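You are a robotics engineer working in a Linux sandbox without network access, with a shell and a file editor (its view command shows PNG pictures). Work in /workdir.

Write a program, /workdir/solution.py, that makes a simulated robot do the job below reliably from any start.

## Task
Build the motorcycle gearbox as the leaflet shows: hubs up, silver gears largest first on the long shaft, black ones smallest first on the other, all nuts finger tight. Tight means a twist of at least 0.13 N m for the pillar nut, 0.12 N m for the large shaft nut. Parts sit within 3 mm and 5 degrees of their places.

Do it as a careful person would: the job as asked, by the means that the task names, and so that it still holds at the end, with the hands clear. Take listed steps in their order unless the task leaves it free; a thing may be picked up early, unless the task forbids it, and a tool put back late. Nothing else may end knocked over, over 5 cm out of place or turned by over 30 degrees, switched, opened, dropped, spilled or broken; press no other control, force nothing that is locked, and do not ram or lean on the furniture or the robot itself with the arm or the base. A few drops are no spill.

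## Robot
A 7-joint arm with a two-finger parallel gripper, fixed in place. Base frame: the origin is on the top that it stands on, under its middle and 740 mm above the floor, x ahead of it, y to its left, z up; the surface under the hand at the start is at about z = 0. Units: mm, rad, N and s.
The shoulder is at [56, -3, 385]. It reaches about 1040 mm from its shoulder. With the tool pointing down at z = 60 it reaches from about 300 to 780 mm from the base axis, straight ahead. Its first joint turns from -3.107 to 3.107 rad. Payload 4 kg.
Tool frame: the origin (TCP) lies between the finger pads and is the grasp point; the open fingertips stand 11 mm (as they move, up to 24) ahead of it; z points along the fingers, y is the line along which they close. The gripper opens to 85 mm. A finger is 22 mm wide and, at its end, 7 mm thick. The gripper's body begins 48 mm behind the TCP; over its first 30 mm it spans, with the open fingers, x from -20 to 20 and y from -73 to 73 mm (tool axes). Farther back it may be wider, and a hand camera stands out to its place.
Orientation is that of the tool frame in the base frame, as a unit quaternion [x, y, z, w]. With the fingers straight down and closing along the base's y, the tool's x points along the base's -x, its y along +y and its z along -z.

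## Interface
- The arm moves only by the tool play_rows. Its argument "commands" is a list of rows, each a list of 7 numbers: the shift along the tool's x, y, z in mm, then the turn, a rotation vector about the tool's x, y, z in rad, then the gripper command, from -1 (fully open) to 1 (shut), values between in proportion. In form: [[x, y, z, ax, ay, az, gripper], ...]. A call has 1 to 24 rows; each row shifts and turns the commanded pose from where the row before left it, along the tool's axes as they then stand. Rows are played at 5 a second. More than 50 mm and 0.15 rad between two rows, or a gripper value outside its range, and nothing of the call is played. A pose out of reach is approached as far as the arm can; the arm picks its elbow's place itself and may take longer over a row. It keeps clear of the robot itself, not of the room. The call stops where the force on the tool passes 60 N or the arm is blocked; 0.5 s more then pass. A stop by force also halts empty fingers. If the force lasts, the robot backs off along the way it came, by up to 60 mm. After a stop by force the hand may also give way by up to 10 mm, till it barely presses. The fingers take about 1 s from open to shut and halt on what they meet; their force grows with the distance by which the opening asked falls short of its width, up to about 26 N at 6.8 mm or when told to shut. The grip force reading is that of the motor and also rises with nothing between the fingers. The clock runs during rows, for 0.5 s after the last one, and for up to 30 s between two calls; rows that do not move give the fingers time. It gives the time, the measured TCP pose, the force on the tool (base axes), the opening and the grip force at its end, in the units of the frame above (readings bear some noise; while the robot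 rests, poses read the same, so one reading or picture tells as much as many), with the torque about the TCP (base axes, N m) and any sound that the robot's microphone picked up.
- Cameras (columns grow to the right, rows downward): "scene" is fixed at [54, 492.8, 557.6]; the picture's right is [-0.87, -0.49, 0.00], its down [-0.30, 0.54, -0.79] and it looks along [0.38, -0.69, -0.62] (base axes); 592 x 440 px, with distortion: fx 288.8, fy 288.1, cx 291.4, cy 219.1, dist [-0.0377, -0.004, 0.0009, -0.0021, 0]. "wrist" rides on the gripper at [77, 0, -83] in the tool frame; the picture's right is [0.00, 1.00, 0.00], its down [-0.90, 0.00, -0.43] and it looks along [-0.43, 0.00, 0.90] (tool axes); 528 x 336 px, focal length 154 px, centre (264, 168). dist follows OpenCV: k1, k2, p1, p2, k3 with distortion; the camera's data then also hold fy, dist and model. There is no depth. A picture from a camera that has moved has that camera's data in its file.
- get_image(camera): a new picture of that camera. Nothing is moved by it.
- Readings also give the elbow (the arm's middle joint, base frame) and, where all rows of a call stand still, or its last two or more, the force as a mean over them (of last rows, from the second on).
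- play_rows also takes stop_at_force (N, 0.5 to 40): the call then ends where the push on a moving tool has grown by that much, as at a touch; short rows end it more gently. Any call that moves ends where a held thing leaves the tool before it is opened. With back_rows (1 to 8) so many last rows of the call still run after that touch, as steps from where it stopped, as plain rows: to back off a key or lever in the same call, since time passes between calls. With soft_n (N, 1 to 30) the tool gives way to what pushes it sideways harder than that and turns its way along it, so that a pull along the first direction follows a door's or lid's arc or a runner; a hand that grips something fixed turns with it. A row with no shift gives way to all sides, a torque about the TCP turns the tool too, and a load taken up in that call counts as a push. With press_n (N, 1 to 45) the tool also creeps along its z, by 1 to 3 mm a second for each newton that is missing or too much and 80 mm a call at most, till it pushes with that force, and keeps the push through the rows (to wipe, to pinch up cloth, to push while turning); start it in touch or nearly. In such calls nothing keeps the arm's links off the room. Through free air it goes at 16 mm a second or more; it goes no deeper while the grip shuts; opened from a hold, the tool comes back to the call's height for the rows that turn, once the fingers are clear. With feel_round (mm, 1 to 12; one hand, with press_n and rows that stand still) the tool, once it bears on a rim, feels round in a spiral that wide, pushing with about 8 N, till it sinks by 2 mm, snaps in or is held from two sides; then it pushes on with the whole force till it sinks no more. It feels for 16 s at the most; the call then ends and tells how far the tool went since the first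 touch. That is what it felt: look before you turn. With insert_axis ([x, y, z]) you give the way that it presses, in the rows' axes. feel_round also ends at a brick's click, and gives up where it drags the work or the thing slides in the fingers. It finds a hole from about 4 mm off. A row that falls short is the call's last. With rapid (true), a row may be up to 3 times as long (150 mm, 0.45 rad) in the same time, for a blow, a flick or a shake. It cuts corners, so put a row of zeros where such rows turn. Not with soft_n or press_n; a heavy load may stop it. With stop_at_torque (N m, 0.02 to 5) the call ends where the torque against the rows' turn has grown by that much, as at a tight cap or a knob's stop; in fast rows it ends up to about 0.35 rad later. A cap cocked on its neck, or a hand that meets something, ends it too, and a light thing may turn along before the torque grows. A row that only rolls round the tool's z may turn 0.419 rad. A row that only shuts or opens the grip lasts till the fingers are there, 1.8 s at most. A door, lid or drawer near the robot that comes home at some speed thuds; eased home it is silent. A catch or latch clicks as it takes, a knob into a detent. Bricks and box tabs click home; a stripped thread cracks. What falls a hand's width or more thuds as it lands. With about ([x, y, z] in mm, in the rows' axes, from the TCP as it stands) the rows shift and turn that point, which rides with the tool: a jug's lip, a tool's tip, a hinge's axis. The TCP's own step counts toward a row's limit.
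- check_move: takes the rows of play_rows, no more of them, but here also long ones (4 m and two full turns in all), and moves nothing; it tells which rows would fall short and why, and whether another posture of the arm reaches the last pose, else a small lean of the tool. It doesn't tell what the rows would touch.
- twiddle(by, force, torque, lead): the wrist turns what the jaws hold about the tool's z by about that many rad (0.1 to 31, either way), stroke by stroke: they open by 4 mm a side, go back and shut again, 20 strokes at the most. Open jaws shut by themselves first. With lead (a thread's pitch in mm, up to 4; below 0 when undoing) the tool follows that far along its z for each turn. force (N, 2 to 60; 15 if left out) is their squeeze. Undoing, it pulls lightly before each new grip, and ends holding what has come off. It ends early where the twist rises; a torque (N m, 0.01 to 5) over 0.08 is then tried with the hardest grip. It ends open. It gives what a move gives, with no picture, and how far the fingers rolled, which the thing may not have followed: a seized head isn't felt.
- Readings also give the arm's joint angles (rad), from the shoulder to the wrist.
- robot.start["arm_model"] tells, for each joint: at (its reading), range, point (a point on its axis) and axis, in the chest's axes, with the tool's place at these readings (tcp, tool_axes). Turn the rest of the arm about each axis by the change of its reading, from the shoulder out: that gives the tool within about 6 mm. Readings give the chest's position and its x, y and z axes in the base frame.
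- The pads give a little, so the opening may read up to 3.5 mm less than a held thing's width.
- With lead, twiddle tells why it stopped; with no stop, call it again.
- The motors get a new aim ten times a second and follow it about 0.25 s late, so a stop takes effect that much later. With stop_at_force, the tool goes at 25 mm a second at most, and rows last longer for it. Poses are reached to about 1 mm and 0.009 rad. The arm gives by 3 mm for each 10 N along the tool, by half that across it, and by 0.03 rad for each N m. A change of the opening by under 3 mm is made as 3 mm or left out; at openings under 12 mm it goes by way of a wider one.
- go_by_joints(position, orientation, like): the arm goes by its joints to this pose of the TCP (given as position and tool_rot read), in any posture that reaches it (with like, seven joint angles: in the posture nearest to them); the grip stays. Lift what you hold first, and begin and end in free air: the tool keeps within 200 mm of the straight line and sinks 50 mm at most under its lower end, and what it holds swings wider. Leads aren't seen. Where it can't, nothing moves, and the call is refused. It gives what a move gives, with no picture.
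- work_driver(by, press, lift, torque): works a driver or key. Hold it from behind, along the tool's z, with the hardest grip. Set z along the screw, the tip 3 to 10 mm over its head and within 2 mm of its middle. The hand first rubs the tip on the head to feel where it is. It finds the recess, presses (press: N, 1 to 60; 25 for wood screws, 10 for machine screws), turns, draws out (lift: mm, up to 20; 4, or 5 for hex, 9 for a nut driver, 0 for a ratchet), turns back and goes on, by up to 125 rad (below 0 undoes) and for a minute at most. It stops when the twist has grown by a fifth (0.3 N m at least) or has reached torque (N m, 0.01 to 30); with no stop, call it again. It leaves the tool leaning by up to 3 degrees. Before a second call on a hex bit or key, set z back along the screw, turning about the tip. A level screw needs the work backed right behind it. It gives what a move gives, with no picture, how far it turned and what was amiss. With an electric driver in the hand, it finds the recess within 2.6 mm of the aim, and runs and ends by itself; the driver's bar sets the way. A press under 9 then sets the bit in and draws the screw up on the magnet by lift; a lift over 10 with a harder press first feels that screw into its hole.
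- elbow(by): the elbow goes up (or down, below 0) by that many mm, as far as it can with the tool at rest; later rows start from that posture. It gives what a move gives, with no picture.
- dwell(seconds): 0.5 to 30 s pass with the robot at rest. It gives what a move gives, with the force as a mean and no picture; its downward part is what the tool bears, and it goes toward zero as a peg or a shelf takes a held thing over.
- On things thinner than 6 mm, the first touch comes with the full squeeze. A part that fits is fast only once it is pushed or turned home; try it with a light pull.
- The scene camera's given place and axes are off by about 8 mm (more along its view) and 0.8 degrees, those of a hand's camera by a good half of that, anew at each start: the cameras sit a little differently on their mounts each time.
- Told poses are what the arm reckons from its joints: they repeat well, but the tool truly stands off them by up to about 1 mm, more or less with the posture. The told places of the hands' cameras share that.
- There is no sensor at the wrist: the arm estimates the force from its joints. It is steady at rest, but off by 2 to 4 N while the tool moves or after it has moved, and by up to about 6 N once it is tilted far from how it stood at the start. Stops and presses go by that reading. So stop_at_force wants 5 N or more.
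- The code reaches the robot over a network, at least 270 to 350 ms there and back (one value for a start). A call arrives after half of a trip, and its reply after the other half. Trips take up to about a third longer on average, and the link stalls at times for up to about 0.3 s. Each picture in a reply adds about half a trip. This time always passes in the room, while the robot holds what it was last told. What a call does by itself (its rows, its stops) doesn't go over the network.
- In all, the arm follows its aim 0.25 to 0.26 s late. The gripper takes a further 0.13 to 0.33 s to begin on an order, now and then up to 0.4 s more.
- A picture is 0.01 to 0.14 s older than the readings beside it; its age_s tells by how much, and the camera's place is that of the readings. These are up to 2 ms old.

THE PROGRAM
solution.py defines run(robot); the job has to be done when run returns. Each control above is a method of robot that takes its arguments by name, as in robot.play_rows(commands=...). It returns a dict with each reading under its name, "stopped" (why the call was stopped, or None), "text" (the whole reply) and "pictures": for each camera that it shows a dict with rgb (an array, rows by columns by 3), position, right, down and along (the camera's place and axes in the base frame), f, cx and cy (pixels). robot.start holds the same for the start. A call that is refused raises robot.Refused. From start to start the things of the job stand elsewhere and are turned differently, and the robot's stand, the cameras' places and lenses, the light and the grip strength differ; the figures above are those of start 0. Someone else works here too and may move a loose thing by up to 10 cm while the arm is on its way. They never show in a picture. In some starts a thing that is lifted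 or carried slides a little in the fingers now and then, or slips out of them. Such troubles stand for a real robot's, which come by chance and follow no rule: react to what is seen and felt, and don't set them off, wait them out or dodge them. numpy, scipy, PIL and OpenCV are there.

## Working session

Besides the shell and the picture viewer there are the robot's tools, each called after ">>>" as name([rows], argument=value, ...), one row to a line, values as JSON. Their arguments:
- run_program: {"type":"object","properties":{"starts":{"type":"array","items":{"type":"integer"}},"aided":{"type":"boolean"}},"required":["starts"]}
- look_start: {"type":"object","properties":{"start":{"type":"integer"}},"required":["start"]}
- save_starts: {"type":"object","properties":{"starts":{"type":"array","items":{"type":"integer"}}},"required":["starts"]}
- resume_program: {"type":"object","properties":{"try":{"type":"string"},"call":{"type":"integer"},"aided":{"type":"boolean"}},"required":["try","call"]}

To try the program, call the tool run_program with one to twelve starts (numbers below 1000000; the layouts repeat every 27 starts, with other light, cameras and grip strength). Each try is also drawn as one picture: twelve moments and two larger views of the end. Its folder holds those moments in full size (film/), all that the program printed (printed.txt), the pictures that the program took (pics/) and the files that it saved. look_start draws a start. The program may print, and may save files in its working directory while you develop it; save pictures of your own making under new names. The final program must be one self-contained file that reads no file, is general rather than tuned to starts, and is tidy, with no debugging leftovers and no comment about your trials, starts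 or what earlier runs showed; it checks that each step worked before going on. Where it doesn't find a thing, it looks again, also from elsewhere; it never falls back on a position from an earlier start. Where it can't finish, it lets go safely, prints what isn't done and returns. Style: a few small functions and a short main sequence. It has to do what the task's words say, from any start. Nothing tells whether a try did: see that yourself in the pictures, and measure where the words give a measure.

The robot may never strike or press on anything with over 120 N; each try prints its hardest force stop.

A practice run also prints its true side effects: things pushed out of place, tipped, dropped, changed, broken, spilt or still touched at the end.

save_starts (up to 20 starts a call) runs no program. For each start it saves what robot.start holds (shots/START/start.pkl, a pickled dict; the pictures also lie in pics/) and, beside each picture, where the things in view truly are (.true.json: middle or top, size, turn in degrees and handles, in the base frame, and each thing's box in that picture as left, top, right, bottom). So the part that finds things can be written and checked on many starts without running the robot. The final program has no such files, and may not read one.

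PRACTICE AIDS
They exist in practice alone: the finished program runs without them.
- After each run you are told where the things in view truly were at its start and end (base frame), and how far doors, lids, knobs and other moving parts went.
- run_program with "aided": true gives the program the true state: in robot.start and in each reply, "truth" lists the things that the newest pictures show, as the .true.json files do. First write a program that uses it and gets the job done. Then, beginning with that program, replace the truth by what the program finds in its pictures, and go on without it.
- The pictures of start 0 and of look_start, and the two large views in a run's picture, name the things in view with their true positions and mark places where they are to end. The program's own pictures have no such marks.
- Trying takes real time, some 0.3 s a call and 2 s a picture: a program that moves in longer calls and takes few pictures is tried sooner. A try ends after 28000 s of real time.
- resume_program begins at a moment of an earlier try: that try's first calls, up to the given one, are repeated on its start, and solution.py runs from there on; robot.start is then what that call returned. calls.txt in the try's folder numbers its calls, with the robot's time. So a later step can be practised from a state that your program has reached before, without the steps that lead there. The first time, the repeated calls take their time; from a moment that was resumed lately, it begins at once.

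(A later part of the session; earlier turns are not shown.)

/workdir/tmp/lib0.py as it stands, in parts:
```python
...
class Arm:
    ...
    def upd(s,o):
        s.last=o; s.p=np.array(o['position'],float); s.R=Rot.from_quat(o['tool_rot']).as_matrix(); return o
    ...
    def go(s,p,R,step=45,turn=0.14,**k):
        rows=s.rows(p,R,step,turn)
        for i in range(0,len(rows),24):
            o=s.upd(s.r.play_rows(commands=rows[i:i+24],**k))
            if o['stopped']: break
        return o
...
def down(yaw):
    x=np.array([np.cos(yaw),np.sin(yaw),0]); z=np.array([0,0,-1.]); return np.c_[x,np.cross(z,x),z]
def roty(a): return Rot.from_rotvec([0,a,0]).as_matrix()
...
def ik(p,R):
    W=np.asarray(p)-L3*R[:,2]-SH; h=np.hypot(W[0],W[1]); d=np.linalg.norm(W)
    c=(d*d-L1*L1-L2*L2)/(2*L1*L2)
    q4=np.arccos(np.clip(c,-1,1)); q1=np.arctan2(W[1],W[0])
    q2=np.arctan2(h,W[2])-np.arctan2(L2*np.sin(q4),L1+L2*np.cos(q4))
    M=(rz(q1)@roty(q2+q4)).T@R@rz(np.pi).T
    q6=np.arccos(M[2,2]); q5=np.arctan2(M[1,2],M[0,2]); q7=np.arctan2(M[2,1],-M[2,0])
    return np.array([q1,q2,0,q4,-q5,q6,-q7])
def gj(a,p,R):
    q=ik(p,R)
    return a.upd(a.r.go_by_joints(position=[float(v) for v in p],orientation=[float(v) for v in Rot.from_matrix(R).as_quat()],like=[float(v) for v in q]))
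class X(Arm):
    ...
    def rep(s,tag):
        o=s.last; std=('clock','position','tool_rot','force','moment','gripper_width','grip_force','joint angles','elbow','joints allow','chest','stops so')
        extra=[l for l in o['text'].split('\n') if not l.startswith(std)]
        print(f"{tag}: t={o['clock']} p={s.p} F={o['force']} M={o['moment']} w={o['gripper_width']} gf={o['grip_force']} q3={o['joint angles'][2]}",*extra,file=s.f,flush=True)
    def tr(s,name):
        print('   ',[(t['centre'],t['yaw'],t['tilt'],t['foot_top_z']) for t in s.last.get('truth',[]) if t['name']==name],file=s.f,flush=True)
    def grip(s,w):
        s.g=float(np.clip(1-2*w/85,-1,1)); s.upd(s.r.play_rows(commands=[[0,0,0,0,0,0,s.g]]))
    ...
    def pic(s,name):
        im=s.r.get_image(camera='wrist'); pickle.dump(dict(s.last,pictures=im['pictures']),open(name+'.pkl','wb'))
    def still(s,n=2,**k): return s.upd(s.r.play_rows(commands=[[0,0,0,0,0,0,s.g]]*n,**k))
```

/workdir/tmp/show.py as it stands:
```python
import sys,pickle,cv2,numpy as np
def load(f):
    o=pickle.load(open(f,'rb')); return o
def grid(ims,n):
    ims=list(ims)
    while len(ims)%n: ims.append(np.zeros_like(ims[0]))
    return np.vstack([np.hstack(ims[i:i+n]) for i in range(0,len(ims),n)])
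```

```bash
cd /workdir; cat runs/008*/log.txt
```

```text
touch85: t=14.1 p=[ 480.2 -129.5   10.9] F=[3.3, -1.7, -0.8] M=[0.14, 0.53, 0.01] w=85.3 gf=0.4 q3=0.01 stopped in row 1: the force on the tool changed by as much as was asked; the commanded pose now lies on the row's line, as far along as the tool got
  dwell: t=15.4 p=[ 480.3 -129.4   10.9] F=[3.4, -1.7, -1.3] M=[0.14, 0.54, 0.0] w=85.3 gf=0.0 q3=0.012 mean force: [3.33, -1.71, -1.22]
touch45: t=20.9 p=[ 479.8 -130.2   21.8] F=[0.9, -0.5, 1.3] M=[0.05, 0.22, 0.02] w=45.2 gf=0.0 q3=0.014 stopped in row 1: the force on the tool changed by as much as was asked; the commanded pose now lies on the row's line, as far along as the tool got
  dwell: t=22.2 p=[ 479.8 -130.1   21.8] F=[1.2, -0.6, 0.9] M=[0.05, 0.23, 0.0] w=45.2 gf=0.1 q3=0.014 mean force: [1.11, -0.57, 0.92]
touch26: t=27.3 p=[ 478.8 -130.3   24. ] F=[0.0, -1.3, -1.3] M=[0.08, -0.06, -0.09] w=26.4 gf=0.1 q3=0.016 stopped in row 1: the force on the tool changed by as much as was asked; the commanded pose now lies on the row's line, as far along as the tool got
  dwell: t=28.6 p=[ 479.9 -130.4   24. ] F=[-0.5, -0.5, -2.0] M=[0.05, 0.0, -0.02] w=26.4 gf=0.2 q3=0.016 mean force: [-0.39, -0.68, -1.9]
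touch0: t=33.8 p=[ 479.4 -129.5   23.9] F=[1.0, -0.2, 1.9] M=[-0.03, 0.24, -0.01] w=0.0 gf=29.2 q3=0.016 stopped in row 1: the force on the tool changed by as much as was asked; the commanded pose now lies on the row's line, as far along as the tool got
  dwell: t=35.1 p=[ 479.5 -129.5   24. ] F=[1.3, -0.1, 1.2] M=[-0.03, 0.24, 0.0] w=0.0 gf=29.3 q3=0.016 mean force: [1.21, -0.18, 1.26]
disc: t=46.0 p=[518.3   8.7  32.2] F=[2.9, -0.2, 0.2] M=[0.12, 0.41, 0.04] w=42.3 gf=0.1 q3=0.021 stopped in row 1: the force on the tool changed by as much as was asked; the commanded pose now lies on the row's line, as far along as the tool got
grip: t=48.8 p=[518.6   8.8  35.4] F=[3.5, 0.2, -1.4] M=[-0.19, 0.27, -0.02] w=26.1 gf=39.5 q3=0.021 mean force: [3.42, -0.03, -1.45]
lift: t=50.9 p=[518.6   8.1 199.6] F=[2.2, 0.8, -3.4] M=[-0.04, 0.18, 0.01] w=26.1 gf=39.1 q3=0.044
    [([519.0, 7.0, 173.0], -162.0, 0, [164.0, 182.0])]
over: t=54.4 p=[405.  -50.3 176.3] F=[0.9, 0.0, -2.3] M=[-0.06, 0.05, 0.03] w=26.1 gf=39.7 q3=0.014
    [([405.0, -51.0, 150.0], -163.0, 0, [141.0, 159.0])]
down: t=56.7 p=[405.5 -50.4 160.9] F=[2.5, 1.1, -4.9] M=[-0.2, 0.32, 0.15] w=26.1 gf=40.1 q3=0.014 stopped in row 1: the force on the tool changed by as much as was asked; the commanded pose now lies on the row's line, as far along as the tool got
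    [([405.0, -51.0, 135.0], -162.0, 5, [122.0, 147.0])]
feel: t=67.1 p=[403.4 -49.6  91.3] F=[0.0, -0.3, -2.9] M=[0.13, 0.07, 0.0] w=26.1 gf=39.7 q3=0.009 mean force: [-0.22, 1.0, 0.53] the tool went since the first touch: [-0.9, 0.6, -60.2] stopped in row 2: it sank and bears again, or is held from two sides; the commanded pose is now the measured one
    [([404.0, -50.0, 65.0], -162.0, 1, [55.0, 75.0])]
slide: t=68.1 p=[403.3 -49.6  96.7] F=[0.9, -1.3, -4.8] M=[0.11, 0.08, 0.0] w=26.1 gf=39.8 q3=0.009
    [([404.0, -50.0, 70.0], -162.0, 2, [60.0, 81.0])]
open: t=69.8 p=[403.4 -49.6  97. ] F=[0.6, -1.1, -2.5] M=[0.2, -0.06, 0.02] w=36.5 gf=0.1 q3=0.009 mean force: [0.59, -1.14, -3.12]
    [([404.0, -50.0, 32.0], -160.0, 0, [23.0, 41.0])]
up: t=71.3 p=[403.1 -49.  199.6] F=[0.3, 0.0, -1.2] M=[0.05, -0.11, -0.03] w=36.5 gf=0.0 q3=0.028
    [([404.0, -50.0, 32.0], -160.0, 0, [23.0, 41.0])]
disc: t=79.7 p=[435.6  72.2  22.3] F=[2.5, 0.9, -0.1] M=[-0.18, 0.34, 0.05] w=42.3 gf=0.1 q3=0.012 stopped in row 1: the force on the tool changed by as much as was asked; the commanded pose now lies on the row's line, as far along as the tool got
grip: t=82.3 p=[436.2  71.9  25.4] F=[2.1, 0.4, -1.9] M=[-0.06, 0.36, 0.02] w=27.5 gf=39.7 q3=0.014 mean force: [2.07, 0.44, -2.07]
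lift: t=84.5 p=[436.9  70.7 200.3] F=[1.9, 1.7, -2.0] M=[-0.26, 0.2, 0.03] w=27.5 gf=40.0 q3=0.066
    [([437.0, 71.0, 184.0], -43.0, 0, [175.0, 193.0])]
over: t=87.9 p=[374.7 -20.4 152.4] F=[2.3, 0.2, 0.3] M=[-0.15, 0.31, -0.07] w=27.5 gf=39.9 q3=0.005
    [([374.0, -20.0, 136.0], -43.0, 0, [127.0, 145.0])]
down: t=90.3 p=[374.6 -20.7 126.5] F=[-1.7, 0.5, 0.2] M=[0.15, 0.07, 0.13] w=27.5 gf=39.8 q3=0.005
    [([374.0, -21.0, 110.0], -43.0, 0, [101.0, 119.0])]
slide: t=93.2 p=[374.5 -20.7  74.1] F=[-1.6, 0.8, -1.0] M=[0.02, 0.1, 0.16] w=27.5 gf=40.3 q3=0.003
    [([374.0, -21.0, 58.0], -43.0, 0, [49.0, 67.0])]
open: t=95.0 p=[375.9 -21.   73.9] F=[0.3, 1.3, -1.0] M=[-0.19, -0.06, -0.12] w=36.5 gf=0.0 q3=0.005 mean force: [-0.47, 1.17, -1.14]
    [([374.0, -21.0, 32.0], -43.0, 0, [23.0, 41.0])]
up: t=96.4 p=[375.7 -21.4 200.3] F=[1.2, -0.3, -0.9] M=[-0.04, 0.08, 0.09] w=36.5 gf=0.1 q3=0.023
    [([374.0, -21.0, 32.0], -43.0, 0, [23.0, 41.0])]
disc: t=105.0 p=[ 407.8 -217.3   32.2] F=[1.0, 1.9, 0.0] M=[-0.29, 0.16, -0.07] w=42.3 gf=0.3 q3=0.007 stopped in row 1: the force on the tool changed by as much as was asked; the commanded pose now lies on the row's line, as far along as the tool got
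grip: t=107.8 p=[ 407.8 -217.4   35.2] F=[0.9, 1.1, -1.6] M=[-0.21, -0.1, 0.05] w=25.2 gf=40.1 q3=0.007 mean force: [0.97, 1.35, -1.76]
lift: t=110.1 p=[ 405.5 -217.   200.7] F=[-0.2, 0.4, -4.6] M=[-0.07, -0.24, 0.12] w=25.2 gf=39.4 q3=0.024
    [([405.0, -216.0, 175.0], 117.0, 0, [166.0, 184.0])]
over: t=113.7 p=[406.1 -50.4 176.4] F=[0.5, 0.7, -3.9] M=[-0.25, 0.05, 0.08] w=25.2 gf=40.1 q3=0.038
    [([405.0, -50.0, 150.0], 117.0, 1, [141.0, 160.0])]
down: t=116.1 p=[404.6 -51.1 148.4] F=[2.1, -0.7, -2.0] M=[-0.04, -0.06, -0.03] w=25.2 gf=38.8 q3=0.024
    [([404.0, -50.0, 122.0], 117.0, 1, [113.0, 132.0])]
slide: t=119.0 p=[404.6 -50.8  97. ] F=[2.2, -1.7, -1.9] M=[0.17, 0.19, 0.05] w=25.2 gf=39.4 q3=0.016
    [([404.0, -50.0, 71.0], 118.0, 1, [61.0, 80.0])]
open: t=120.8 p=[404.7 -50.9  97.2] F=[2.0, -0.9, -0.2] M=[0.09, 0.31, 0.03] w=35.7 gf=0.1 q3=0.016 mean force: [2.01, -1.08, -0.74]
    [([404.0, -50.0, 50.0], 123.0, 0, [41.0, 59.0])]
up: t=122.2 p=[404.1 -50.3 200.7] F=[1.9, 0.7, -1.4] M=[-0.09, 0.25, -0.03] w=35.7 gf=0.1 q3=0.017
    [([404.0, -50.0, 50.0], 123.0, 0, [41.0, 59.0])]
disc: t=131.3 p=[375.  157.   22.4] F=[-0.1, -2.0, 3.4] M=[0.16, 0.16, -0.05] w=42.0 gf=0.8 q3=-0.002
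grip: t=133.9 p=[374.9 156.9  24.5] F=[0.8, -2.1, -2.8] M=[0.01, 0.16, -0.13] w=35.1 gf=39.9 q3=-0.003 mean force: [0.79, -1.97, -2.99]
lift: t=136.1 p=[373.  157.9 200.3] F=[1.1, 0.0, -2.6] M=[0.08, 0.06, -0.04] w=35.1 gf=39.7 q3=0.028
    [([373.0, 158.0, 185.0], -82.0, 0, [176.0, 194.0])]
over: t=140.3 p=[375.4 -20.7 153. ] F=[1.2, 1.8, -1.8] M=[-0.39, 0.13, 0.05] w=35.1 gf=39.8 q3=0.01
    [([375.0, -20.0, 138.0], -82.0, 0, [129.0, 147.0])]
down: t=142.7 p=[374.6 -20.9 126.3] F=[0.3, 3.4, -1.2] M=[-0.55, -0.09, -0.11] w=35.1 gf=39.9 q3=0.009
    [([374.0, -20.0, 111.0], -82.0, 0, [102.0, 120.0])]
slide: t=145.6 p=[374.9 -21.   73.6] F=[-0.9, 1.1, -1.1] M=[0.07, -0.16, 0.0] w=35.1 gf=39.9 q3=0.005
    [([374.0, -21.0, 59.0], -82.0, 0, [49.0, 68.0])]
open: t=147.8 p=[374.9 -21.   73.8] F=[-0.8, 1.0, -0.5] M=[0.07, -0.16, -0.01] w=36.0 gf=0.0 q3=0.005 mean force: [-0.86, 1.03, -0.61]
    [([374.0, -20.0, 50.0], -82.0, 0, [41.0, 59.0])]
up: t=149.2 p=[375.6 -21.7 200.7] F=[1.3, 0.2, -0.9] M=[0.03, 0.1, 0.04] w=36.0 gf=0.1 q3=0.03
    [([374.0, -20.0, 50.0], -82.0, 0, [41.0, 59.0])]
```

```bash
cd /workdir; python3 - <<'E'
import sys; sys.path.insert(0,'tmp')
from show import *
D='runs/008_start67/'
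ims=[cv2.resize(load(D+f'{n}{i}.pkl')['pictures']['wrist']['rgb'][110:240,199:329,::-1],None,fx=3,fy=3,interpolation=cv2.INTER_CUBIC) for i in (0,1,3) for n in ('pre','held','over','slid','done')]
cv2.imwrite('tmp/a.png',(255*(grid(ims,5)/255)**.75).astype('u1'))
E
```

```text
(no output)
```

View /workdir/tmp/a.png

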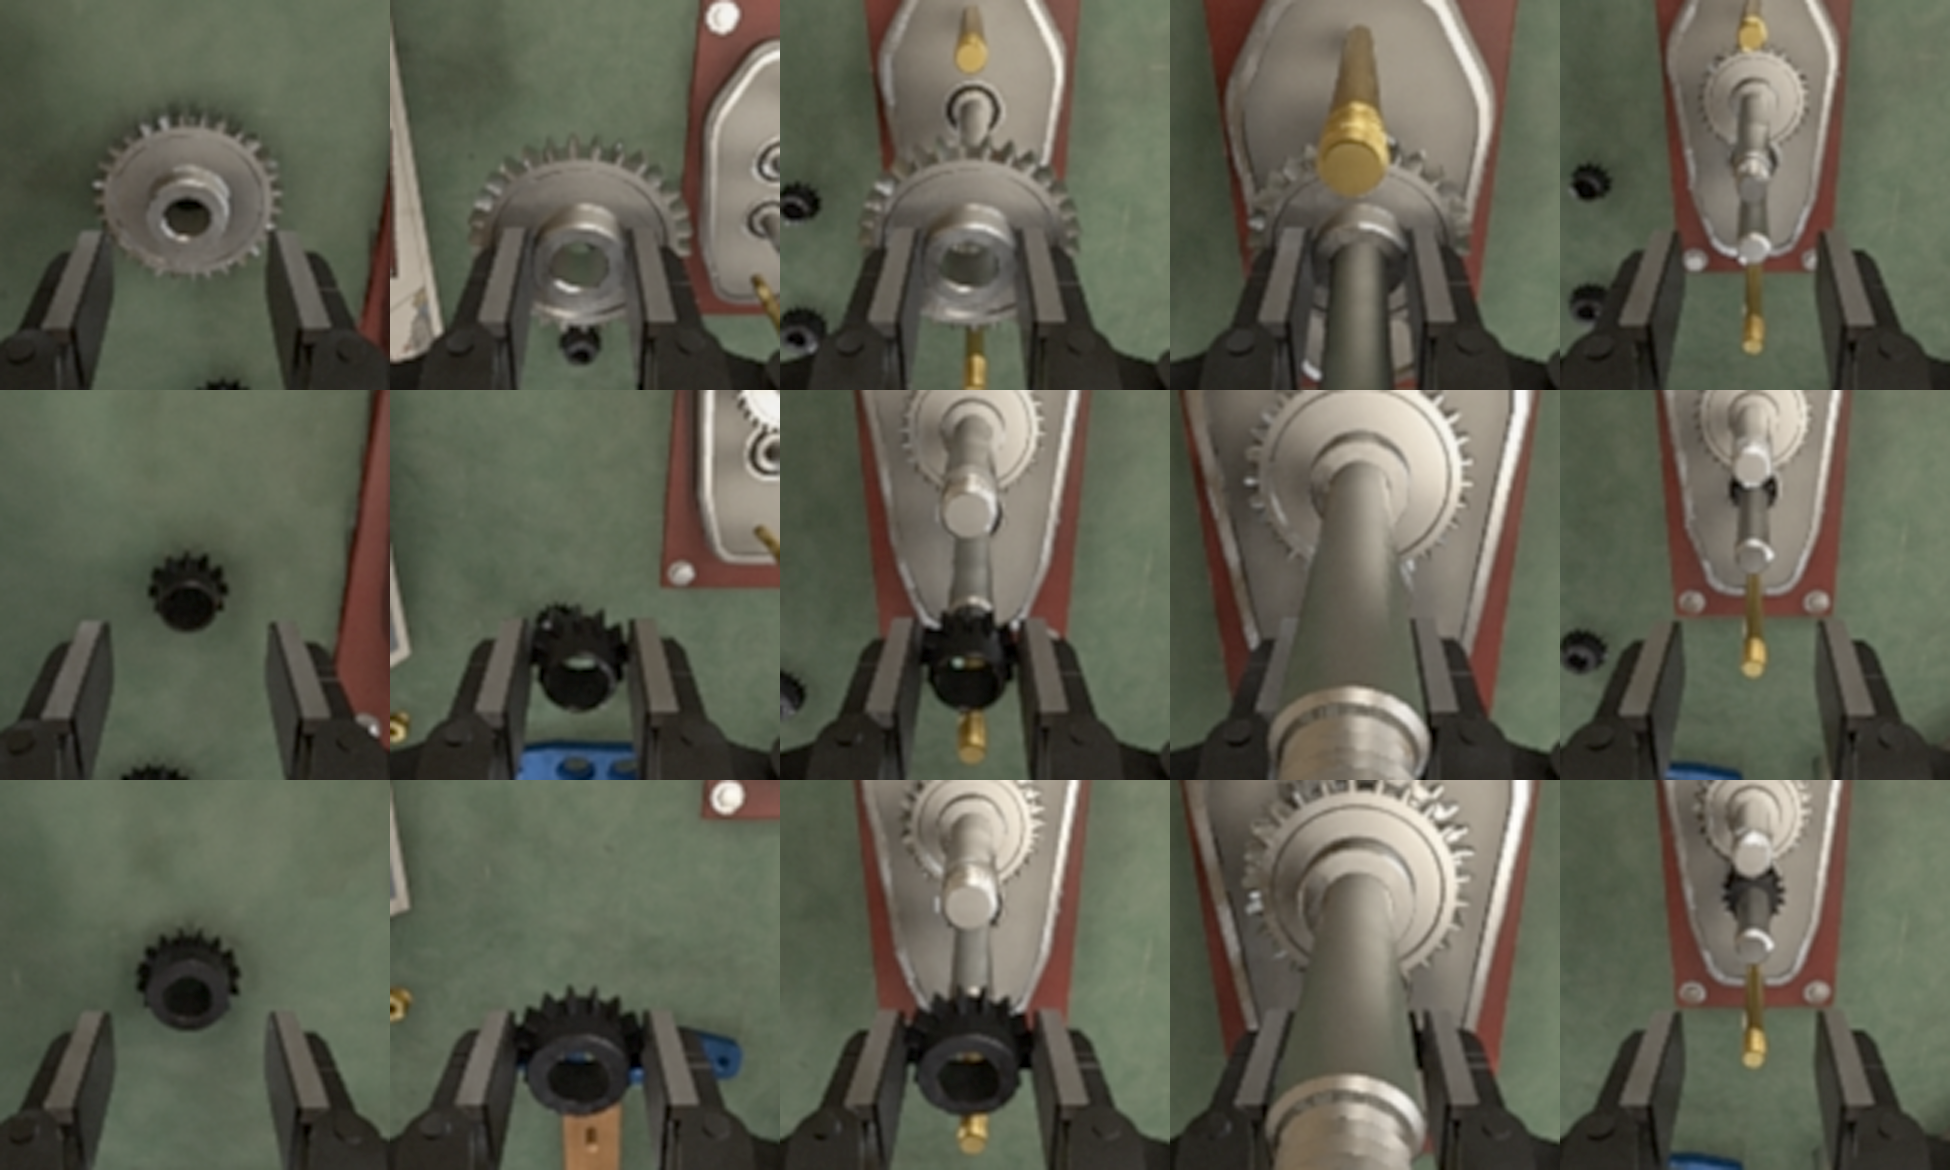

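```bash
cd /workdir; python3 - <<'E'
s=open('tmp/lib0.py').read()
s=s.replace("    return np.array([q1,q2,0,q4,-q5,q6,-q7])","    if abs(q5)>np.pi/2: q5,q6,q7=q5-np.pi*np.sign(q5),-q6,q7-np.pi*np.sign(q7)\n    return np.array([q1,q2,0,q4,-q5,q6,-q7])")
open('tmp/lib0.py','w').write(s)
E
cat tmp/lib0.py > solution.py; cat >> solution.py <<'E'
B=np.array([389.6,-35.3,0]); e=np.array([.7071,-.7071,0])
def pick(a,name,xy,ztip,R,w,tag):
    a.grip(w); c=np.array([*xy,ztip])-24*R[:,2]+[0,0,11*abs(R[2,0])]
    gj(a,[c[0],c[1],230],R); a.go(c+[0,0,50],R); a.pic('pre'+tag); a.go(c,R,stop_at_force=8); a.rep('at '+tag); a.grip(0); a.rep('grip'); a.go([c[0],c[1],230],R); a.tr(name); a.pic('held'+tag)
def put(a,name,s,ztip_touch,ztip_end,R,tag,w,feel=True):
    def P(z): return B+e*s+[0,0,z]-24*R[:,2]+[0,0,11*abs(R[2,0])]
    gj(a,P(215),R); a.go(P(ztip_touch+4),R); a.rep('over '+tag); a.tr(name)
    a.go(P(ztip_end),R,stop_at_force=6); a.rep('down'); a.tr(name)
    if a.last['stopped'] and feel:
        a.still(press_n=8,feel_round=4,insert_axis=[float(v) for v in R.T@[0,0,-1]]); a.rep('feel'); a.tr(name)
    a.pic('in'+tag)
    if w:
        a.grip(w); a.rep('open'); a.tr(name); a.go([a.p[0],a.p[1],200],R); a.tr(name); a.pic('done'+tag)
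def run(robot):
    a=X(robot)
    R=down(np.radians(-45))
    pick(a,'pillar sleeve',(301,349),46,down(.8),40,'s1'); put(a,'pillar sleeve',-70,122+46,19+46,R,'s1',30)
    T=roty(-.4)
    pick(a,'pillar sleeve',(159,112),46,down(.6)@T,40,'s2'); put(a,'pillar sleeve',70,122+46,19+46,R@T,'s2',30)
    pick(a,'bearing bridge',(253,234),2,down(np.radians(42)),62,'br'); put(a,'bearing bridge',0,141,97,R,'br',56)
    pick(a,'red shaft bearing',(604,-300),2,down(-.5),48,'b1'); put(a,'red shaft bearing',21,141,97,R,'b1',42)
    T=roty(.35)
    pick(a,'red shaft bearing',(787,-284),1.5,down(-.4)@T,48,'b2'); put(a,'red shaft bearing',-21,141,97,R@T,'b2',42)
    pick(a,'pillar nut',(604,-201),3,down(-.4),36,'n1'); put(a,'pillar nut',70,125,110,R,'n1',0,False)
    for i in range(3):
        a.upd(robot.twiddle(by=25,force=15,torque=.16,lead=1.5)); a.rep('twiddle'); a.tr('pillar nut'); a.pic(f'tw{i}')
E
```

```text
(no output)
```

>>> run_program(starts=[67], aided=true)

```text
start 67: the program ran to its end; ended at 200 s after 96 calls; force stops 2, the hardest at 85 N; side effects: none; picture: runs/009_start67/film.png
truly, at the start (base frame, mm): largest silver gear middle [519.0, 8.0, 9.0], turned -163.0 degrees; smallest black gear middle [436.0, 72.0, 9.0], turned -43.0 degrees; large silver gear middle [407.0, -217.0, 9.0], turned 116.0 degrees; small black gear middle [374.0, 157.0, 9.0], turned -81.0 degrees; small silver gear middle [830.0, -156.0, 9.0], turned 11.0 degrees; large black gear middle [151.0, -88.0, 9.0], turned 21.0 degrees; smallest silver gear middle [537.0, -145.0, 9.0], turned -78.0 degrees; largest black gear middle [137.0, 267.0, 9.0], turned -98.0 degrees; pillar sleeve middle [159.0, 112.0, 38.0], turned -58.0 degrees; red shaft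 bearing middle [787.0, -284.0, 5.0], turned 1.0 degrees; pillar sleeve middle [301.0, 349.0, 38.0], turned 30.0 degrees; red shaft bearing middle [604.0, -300.0, 5.0], turned -159.0 degrees; bearing bridge middle [253.0, 234.0, 6.0], turned 42.0 degrees; front sprocket middle [718.0, -120.0, 8.0], turned -79.0 degrees; pillar nut middle [401.0, 320.0, 6.0], turned -84.0 degrees; pillar nut middle [604.0, -201.0, 6.0], turned 71.0 degrees
truly, at the end (base frame, mm): largest silver gear middle [519.0, 8.0, 9.0], turned -163.0 degrees; smallest black gear middle [436.0, 72.0, 9.0], turned -43.0 degrees; large silver gear middle [407.0, -217.0, 9.0], turned 116.0 degrees; small black gear middle [374.0, 157.0, 9.0], turned -81.0 degrees; small silver gear middle [830.0, -156.0, 9.0], turned 11.0 degrees; large black gear middle [151.0, -88.0, 9.0], turned 21.0 degrees; smallest silver gear middle [537.0, -145.0, 9.0], turned -78.0 degrees; largest black gear middle [137.0, 267.0, 9.0], turned -98.0 degrees; pillar sleeve middle [438.0, -85.0, 58.0], turned -139.0 degrees; red shaft bearing middle [374.0, -21.0, 104.0], turned -15.0 degrees; pillar sleeve middle [339.0, 15.0, 58.0], turned -60.0 degrees; red shaft bearing middle [404.0, -50.0, 104.0], turned -176.0 degrees; bearing bridge middle [389.0, -36.0, 102.0], turned -45.0 degrees; front sprocket middle [718.0, -120.0, 8.0], turned -79.0 degrees; pillar nut middle [604.0, -201.0, 6.0], turned 71.0 degrees; large shaft nut middle [494.0, -231.0, 6.0], turned -164.0 degrees
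```

```bash
cd /workdir; cat runs/009*/log.txt | sed 's/the commanded pose.*//'
```

```text
at s1: t=14.8 p=[300.7 348.9  70.2] F=[3.1, -0.2, 0.7] M=[-0.03, 0.41, 0.01] w=40.9 gf=0.0 q3=-0.014
grip: t=16.4 p=[301.  349.   70.1] F=[3.0, -0.1, 0.8] M=[-0.01, 0.42, 0.01] w=18.3 gf=40.0 q3=-0.014 mean force: [3.08, -0.18, 0.76]
    [([159.0, 112.0, 38.0], -58.0, 0, [0.0, 76.0]), ([301.0, 348.0, 198.0], 30.0, 0, [161.0, 236.0])]
over s1: t=22.9 p=[339.9  14.6 195.8] F=[0.1, 0.7, 0.2] M=[-0.04, 0.0, 0.08] w=18.3 gf=40.3 q3=0.026
    [([159.0, 112.0, 38.0], -58.0, 0, [0.0, 76.0]), ([339.0, 15.0, 164.0], -60.0, 0, [126.0, 202.0])]
down: t=28.0 p=[340.2  14.1  90.2] F=[0.9, -2.2, 1.7] M=[-0.27, 0.15, -0.03] w=18.3 gf=39.8 q3=0.003
    [([159.0, 112.0, 38.0], -58.0, 0, [0.0, 76.0]), ([339.0, 15.0, 58.0], -60.0, 0, [20.0, 96.0])]
open: t=30.3 p=[340.2  14.2  90.2] F=[1.4, 0.8, -2.3] M=[-0.07, 0.16, -0.03] w=30.4 gf=0.0 q3=0.005 mean force: [1.37, 0.59, -2.14]
    [([159.0, 112.0, 38.0], -58.0, 0, [0.0, 76.0]), ([339.0, 15.0, 58.0], -60.0, 0, [20.0, 96.0])]
    [([159.0, 112.0, 38.0], -58.0, 0, [0.0, 76.0]), ([339.0, 15.0, 58.0], -60.0, 0, [20.0, 96.0])]
at s2: t=41.3 p=[167.3 118.1  73.2] F=[2.5, 1.0, -1.6] M=[-0.23, 0.39, 0.02] w=40.3 gf=0.1 q3=-0.038
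grip: t=42.9 p=[167.2 118.   73.1] F=[2.5, 1.0, -1.4] M=[-0.22, 0.39, 0.02] w=18.8 gf=40.2 q3=-0.038 mean force: [2.52, 1.01, -1.42]
    [([159.0, 111.0, 195.0], -58.0, 0, [157.0, 233.0]), ([339.0, 15.0, 58.0], -60.0, 0, [20.0, 96.0])]
over s2: t=49.7 p=[444.9 -91.1 198.6] F=[1.7, -0.6, 0.6] M=[-0.11, 0.08, 0.13] w=18.8 gf=39.5 q3=-0.003
    [([438.0, -84.0, 163.0], -138.0, 1, [125.0, 201.0]), ([339.0, 15.0, 58.0], -60.0, 0, [20.0, 96.0])]
down: t=55.1 p=[445.9 -91.6  93.2] F=[0.6, -0.1, 1.8] M=[-0.03, -0.01, 0.0] w=18.8 gf=39.7 q3=-0.003 stopped in row 3: the force on the tool changed by as much as was asked; 
    [([439.0, -85.0, 58.0], -137.0, 0, [20.0, 96.0]), ([339.0, 15.0, 58.0], -60.0, 0, [20.0, 96.0])]
feel: t=72.5 p=[445.6 -91.2  92.9] F=[-8.8, -8.3, 7.4] M=[-0.28, 0.07, 0.29] w=18.8 gf=39.6 q3=0.005 mean force: [0.69, 0.16, 7.63] the tool went since the first touch: [-0.4, 0.4, -0.2]
    [([438.0, -84.0, 58.0], -139.0, 1, [20.0, 96.0]), ([339.0, 15.0, 58.0], -60.0, 0, [20.0, 96.0])]
open: t=74.8 p=[445.4 -91.3  92.9] F=[0.5, 1.7, -0.9] M=[-0.23, 0.03, 0.21] w=29.6 gf=0.1 q3=0.007 mean force: [0.33, 1.58, -0.77]
    [([438.0, -85.0, 58.0], -139.0, 0, [20.0, 96.0]), ([339.0, 15.0, 58.0], -60.0, 0, [20.0, 96.0])]
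    [([438.0, -85.0, 58.0], -139.0, 0, [20.0, 96.0]), ([339.0, 15.0, 58.0], -60.0, 0, [20.0, 96.0])]
at br: t=87.3 p=[252.8 234.   26.1] F=[1.8, -1.5, 0.0] M=[0.31, 0.34, 0.04] w=61.5 gf=0.1 q3=0.0
grip: t=89.4 p=[253.1 233.9  25.9] F=[1.1, -0.5, -0.9] M=[0.13, 0.05, 0.05] w=45.5 gf=39.2 q3=-0.003 mean force: [1.88, -0.52, -0.53]
    [([252.0, 234.0, 210.0], 42.0, 1, [203.0, 217.0])]
over br: t=96.7 p=[389.8 -34.9 169.2] F=[0.7, -0.2, -2.2] M=[0.0, 0.08, -0.04] w=45.5 gf=39.5 q3=0.009
    [([390.0, -35.0, 149.0], -45.0, 0, [143.0, 156.0])]
down: t=99.5 p=[389.6 -35.4 121.6] F=[2.2, -0.8, -0.7] M=[-0.05, 0.27, 0.01] w=45.2 gf=39.1 q3=0.007
    [([389.0, -35.0, 102.0], -45.0, 0, [96.0, 108.0])]
open: t=101.5 p=[389.5 -35.3 120.6] F=[1.8, -0.3, 0.0] M=[0.08, 0.07, 0.01] w=56.0 gf=0.0 q3=0.007 mean force: [1.9, -0.49, 0.49]
    [([389.0, -35.0, 102.0], -45.0, 0, [96.0, 108.0])]
    [([389.0, -35.0, 102.0], -45.0, 0, [96.0, 108.0])]
at b1: t=113.5 p=[ 604.2 -299.6   26.3] F=[-0.9, 0.1, -0.3] M=[-0.02, -0.2, 0.04] w=48.1 gf=0.0 q3=-0.009
grip: t=115.6 p=[ 604.3 -299.7   25.9] F=[-0.7, -0.3, -0.6] M=[-0.01, -0.13, -0.04] w=31.6 gf=39.9 q3=-0.007 mean force: [-0.8, -0.24, -0.73]
    [([787.0, -284.0, 5.0], 1.0, 0, [0.0, 9.0]), ([604.0, -299.0, 209.0], -159.0, 0, [205.0, 214.0])]
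over b1: t=122.9 p=[404.  -49.6 168.4] F=[0.3, 1.4, -0.3] M=[-0.4, -0.11, 0.05] w=31.6 gf=39.8 q3=0.023
    [([787.0, -284.0, 5.0], 1.0, 0, [0.0, 9.0]), ([404.0, -49.0, 147.0], -176.0, 0, [142.0, 151.0])]
down: t=125.6 p=[404.3 -50.5 131.1] F=[-2.0, 0.5, -2.0] M=[-0.01, -0.26, 0.01] w=31.6 gf=39.9 q3=0.017 stopped in row 2: the force on the tool changed by as much as was asked; 
    [([787.0, -284.0, 5.0], 1.0, 0, [0.0, 9.0]), ([404.0, -50.0, 110.0], -175.0, 0, [105.0, 114.0])]
feel: t=132.2 p=[403.8 -50.8 131.4] F=[-0.2, 0.3, -1.3] M=[0.08, -0.18, -0.02] w=31.6 gf=40.3 q3=0.007 mean force: [-3.34, 0.44, 5.21] the tool went since the first touch: [-0.6, -0.3, 0.3] stopped in row 2: it sank and bears again, or is held from two sides; 
    [([787.0, -284.0, 5.0], 1.0, 0, [0.0, 9.0]), ([404.0, -50.0, 110.0], -175.0, 1, [105.0, 115.0])]
open: t=134.0 p=[403.8 -50.8 131.2] F=[-0.4, 0.1, -1.8] M=[0.08, -0.19, 0.0] w=42.3 gf=0.2 q3=0.007 mean force: [-0.25, 0.15, -1.75]
    [([787.0, -284.0, 5.0], 1.0, 0, [0.0, 9.0]), ([404.0, -50.0, 104.0], -175.0, 0, [100.0, 109.0])]
    [([787.0, -284.0, 5.0], 1.0, 0, [0.0, 9.0]), ([404.0, -50.0, 104.0], -175.0, 0, [100.0, 109.0])]
at b2: t=146.5 p=[ 779.4 -281.2   26.8] F=[0.7, -0.6, 0.6] M=[0.05, 0.1, 0.02] w=48.4 gf=0.0 q3=0.003
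grip: t=148.6 p=[ 779.4 -281.2   27.3] F=[0.4, -0.5, 0.8] M=[0.08, 0.09, 0.05] w=31.9 gf=39.7 q3=0.005 mean force: [0.53, -0.5, 0.6]
    [([786.0, -283.0, 207.0], 1.0, 0, [202.0, 211.0]), ([404.0, -50.0, 104.0], -175.0, 0, [100.0, 109.0])]
over b2: t=158.0 p=[368.6 -15.2 170.7] F=[0.6, -0.7, 1.0] M=[0.39, 0.16, -0.14] w=31.9 gf=40.0 q3=0.569
    [([374.0, -21.0, 148.0], -21.0, 0, [143.0, 153.0]), ([404.0, -50.0, 104.0], -175.0, 0, [100.0, 109.0])]
down: t=164.2 p=[369.2 -15.  133.5] F=[1.6, 0.2, 0.3] M=[-0.09, 0.11, -0.19] w=31.9 gf=39.4 q3=0.375 stopped in row 2: the force on the tool changed by as much as was asked; 
    [([374.0, -21.0, 111.0], -21.0, 1, [106.0, 115.0]), ([404.0, -50.0, 104.0], -175.0, 0, [100.0, 109.0])]
feel: t=168.5 p=[368.3 -14.2 133.4] F=[2.4, -2.0, -1.3] M=[0.23, 0.3, 0.01] w=31.9 gf=39.6 q3=0.38 mean force: [-0.18, -0.4, 6.24] the tool went since the first touch: [-0.6, 0.4, 0.1] stopped in row 2: it sank and bears again, or is held from two sides; 
    [([374.0, -20.0, 111.0], -22.0, 1, [106.0, 116.0]), ([404.0, -50.0, 104.0], -175.0, 0, [100.0, 109.0])]
open: t=170.4 p=[368.2 -14.2 133.4] F=[2.4, -1.3, -1.7] M=[0.22, 0.28, 0.0] w=41.5 gf=0.1 q3=0.38 mean force: [2.49, -1.39, -1.61]
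    [([374.0, -20.0, 104.0], -22.0, 0, [100.0, 109.0]), ([404.0, -50.0, 104.0], -175.0, 0, [100.0, 109.0])]
    [([374.0, -20.0, 104.0], -22.0, 0, [100.0, 109.0]), ([404.0, -50.0, 104.0], -175.0, 0, [100.0, 109.0])]
at n1: t=177.8 p=[388.9 -17.4 131.7] F=[2.2, -1.4, 5.3] M=[-0.1, 0.38, -0.13] w=36.5 gf=0.5 q3=0.499 stopped in row 1: the force on the tool changed by as much as was asked; 
grip: t=183.7 p=[386.4 -19.9 132.8] F=[-2.3, -8.5, 10.8] M=[-0.31, 0.36, -0.09] w=29.3 gf=39.8 q3=0.504 mean force: [-1.91, -7.92, 10.49]
    [([401.0, 320.0, 6.0], -84.0, 0, [0.0, 11.0]), ([604.0, -201.0, 6.0], 71.0, 0, [0.0, 11.0])]
over n1: t=189.1 p=[438.3 -85.4 152.8] F=[-0.2, -0.4, 0.8] M=[-0.02, -0.15, 0.11] w=0.0 gf=28.9 q3=0.016
    [([401.0, 320.0, 6.0], -84.0, 0, [0.0, 11.0]), ([604.0, -201.0, 6.0], 71.0, 0, [0.0, 11.0])]
down: t=190.6 p=[439.7 -84.5 146.5] F=[1.5, 0.7, 2.3] M=[-0.14, 0.19, 0.02] w=0.0 gf=28.5 q3=0.016 stopped in row 1: the force on the tool changed by as much as was asked; 
    [([401.0, 320.0, 6.0], -84.0, 0, [0.0, 11.0]), ([604.0, -201.0, 6.0], 71.0, 0, [0.0, 11.0])]
twiddle: t=193.4 p=[439.5 -84.5 146.6] F=[1.5, 0.3, 1.8] M=[-0.16, 0.21, 0.02] w=0.0 gf=28.4 q3=0.016 mean force: [1.54, 0.32, 1.75] fingers rolled: 0.0 strokes: 0 stopped: the jaws are shut, and hold nothing
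    [([401.0, 320.0, 6.0], -84.0, 0, [0.0, 11.0]), ([604.0, -201.0, 6.0], 71.0, 0, [0.0, 11.0])]
twiddle: t=196.2 p=[439.5 -84.5 146.6] F=[1.4, 0.2, 1.7] M=[-0.14, 0.2, 0.03] w=0.0 gf=28.4 q3=0.016 mean force: [1.48, 0.28, 1.72] fingers rolled: 0.0 strokes: 0 stopped: the jaws are shut, and hold nothing
    [([401.0, 320.0, 6.0], -84.0, 0, [0.0, 11.0]), ([604.0, -201.0, 6.0], 71.0, 0, [0.0, 11.0])]
twiddle: t=198.9 p=[439.5 -84.5 146.6] F=[1.4, 0.4, 1.7] M=[-0.14, 0.22, 0.03] w=0.0 gf=28.9 q3=0.016 mean force: [1.43, 0.3, 1.71] fingers rolled: 0.0 strokes: 0 stopped: the jaws are shut, and hold nothing
    [([401.0, 320.0, 6.0], -84.0, 0, [0.0, 11.0]), ([604.0, -201.0, 6.0], 71.0, 0, [0.0, 11.0])]
```

```bash
cd /workdir; ls; ls tmp runs; cat tmp/lib0.py; cat runs/009_start67/calls.txt | tail -40
```

```text
pics
runs
shots
solution.py
start0
tmp
runs:
002_start1
004_start13
005_start40
006_start13
006_start67
006_start94
007_start13
008_start67
009_start67

tmp:
a.png
b.png
cal.py
cal13.npy
cal2.py
cal3.py
cal4.py
cal67.npy
cal94.npy
dense.py
geo.py
k13.npy
k67.npy
k94.npy
kin.py
lib0.py
m0.png
m18.png
m9.png
meas.py
mont.py
show.py
tab.py
import numpy as np, cv2, pickle, time
from scipy.spatial.transform import Rotation as Rot
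CAM=np.array([77.,0,-83])
class Arm:
    def __init__(s,robot):
        s.r=robot; s.last=robot.start; s.g=-1.0; s.n=0
        s.p=np.array(s.last['position'],float); s.R=Rot.from_quat(s.last['tool_rot']).as_matrix()
    def upd(s,o):
        s.last=o; s.p=np.array(o['position'],float); s.R=Rot.from_quat(o['tool_rot']).as_matrix(); return o
    def rows(s,p,R,step=45,turn=0.14,p0=None,R0=None):
        p0=s.p if p0 is None else p0; R0=s.R if R0 is None else R0
        rv=Rot.from_matrix(R0.T@R).as_rotvec(); d=np.array(p)-p0
        n=max(1,int(np.ceil(max(np.linalg.norm(d)/step,np.linalg.norm(rv)/turn))))
        out=[]
        for i in range(n):
            Ri=R0@Rot.from_rotvec(rv*i/n).as_matrix()
            out.append([*map(float,Ri.T@d/n),*map(float,rv/n),s.g])
        return out
    def go(s,p,R,step=45,turn=0.14,**k):
        rows=s.rows(p,R,step,turn)
        for i in range(0,len(rows),24):
            o=s.upd(s.r.play_rows(commands=rows[i:i+24],**k))
            if o['stopped']: break
        return o
    def snap(s,name,cam='wrist'):
        o=s.r.get_image(camera=cam)
        pickle.dump(o,open(f'{name}.pkl','wb'))
        return o
def down(yaw):
    x=np.array([np.cos(yaw),np.sin(yaw),0]); z=np.array([0,0,-1.]); return np.c_[x,np.cross(z,x),z]
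def roty(a): return Rot.from_rotvec([0,a,0]).as_matrix()
SH=np.array([60.,0,385]); L1,L2,L3=420.8,314.4,309.6
def rz(a): return Rot.from_rotvec([0,0,a]).as_matrix()
def ik(p,R):
    W=np.asarray(p)-L3*R[:,2]-SH; h=np.hypot(W[0],W[1]); d=np.linalg.norm(W)
    c=(d*d-L1*L1-L2*L2)/(2*L1*L2)
    q4=np.arccos(np.clip(c,-1,1)); q1=np.arctan2(W[1],W[0])
    q2=np.arctan2(h,W[2])-np.arctan2(L2*np.sin(q4),L1+L2*np.cos(q4))
    M=(rz(q1)@roty(q2+q4)).T@R@rz(np.pi).T
    q6=np.arccos(M[2,2]); q5=np.arctan2(M[1,2],M[0,2]); q7=np.arctan2(M[2,1],-M[2,0])
    if abs(q5)>np.pi/2: q5,q6,q7=q5-np.pi*np.sign(q5),-q6,q7-np.pi*np.sign(q7)
    return np.array([q1,q2,0,q4,-q5,q6,-q7])
def gj(a,p,R):
    q=ik(p,R)
    return a.upd(a.r.go_by_joints(position=[float(v) for v in p],orientation=[float(v) for v in Rot.from_matrix(R).as_quat()],like=[float(v) for v in q]))
class X(Arm):
    def __init__(s,robot):
        super().__init__(robot); s.f=open('log.txt','w'); s.k=0
        np.set_printoptions(precision=1,suppress=True,linewidth=200)
    def rep(s,tag):
        o=s.last; std=('clock','position','tool_rot','force','moment','gripper_width','grip_force','joint angles','elbow','joints allow','chest','stops so')
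        extra=[l for l in o['text'].split('\n') if not l.startswith(std)]
        print(f"{tag}: t={o['clock']} p={s.p} F={o['force']} M={o['moment']} w={o['gripper_width']} gf={o['grip_force']} q3={o['joint angles'][2]}",*extra,file=s.f,flush=True)
    def tr(s,name):
        print('   ',[(t['centre'],t['yaw'],t['tilt'],t['foot_top_z']) for t in s.last.get('truth',[]) if t['name']==name],file=s.f,flush=True)
    def grip(s,w):
        s.g=float(np.clip(1-2*w/85,-1,1)); s.upd(s.r.play_rows(commands=[[0,0,0,0,0,0,s.g]]))
    def dz(s,d,step=45,**k): return s.go(s.p+[0,0,d],s.R,step=step,**k)
    def pic(s,name):
        im=s.r.get_image(camera='wrist'); pickle.dump(dict(s.last,pictures=im['pictures']),open(name+'.pkl','wb'))
    def still(s,n=2,**k): return s.upd(s.r.play_rows(commands=[[0,0,0,0,0,0,s.g]]*n,**k))
57 125.6 s play_rows
58 132.2 s play_rows
59 132.4 s get_image
60 134.0 s play_rows
61 135.2 s play_rows
62 135.5 s get_image
63 137.1 s play_rows
64 141.5 s go_by_joints
65 143.2 s play_rows
66 143.5 s get_image
67 146.5 s play_rows
68 148.6 s play_rows
69 150.4 s play_rows
70 150.7 s get_image
71 156.6 s go_by_joints
72 158.0 s play_rows
73 164.2 s play_rows
74 168.5 s play_rows
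75 168.8 s get_image
76 170.4 s play_rows
77 171.4 s play_rows
78 171.7 s get_image
79 173.1 s play_rows
80 175.0 s go_by_joints
81 176.1 s play_rows
82 176.4 s get_image
83 177.8 s play_rows
84 183.7 s play_rows
85 185.3 s play_rows
86 185.6 s get_image
87 187.9 s go_by_joints
88 189.1 s play_rows
89 190.6 s play_rows
90 190.9 s get_image
91 193.4 s twiddle
92 193.7 s get_image
93 196.2 s twiddle
94 196.5 s get_image
95 198.9 s twiddle
96 199.2 s get_image
```

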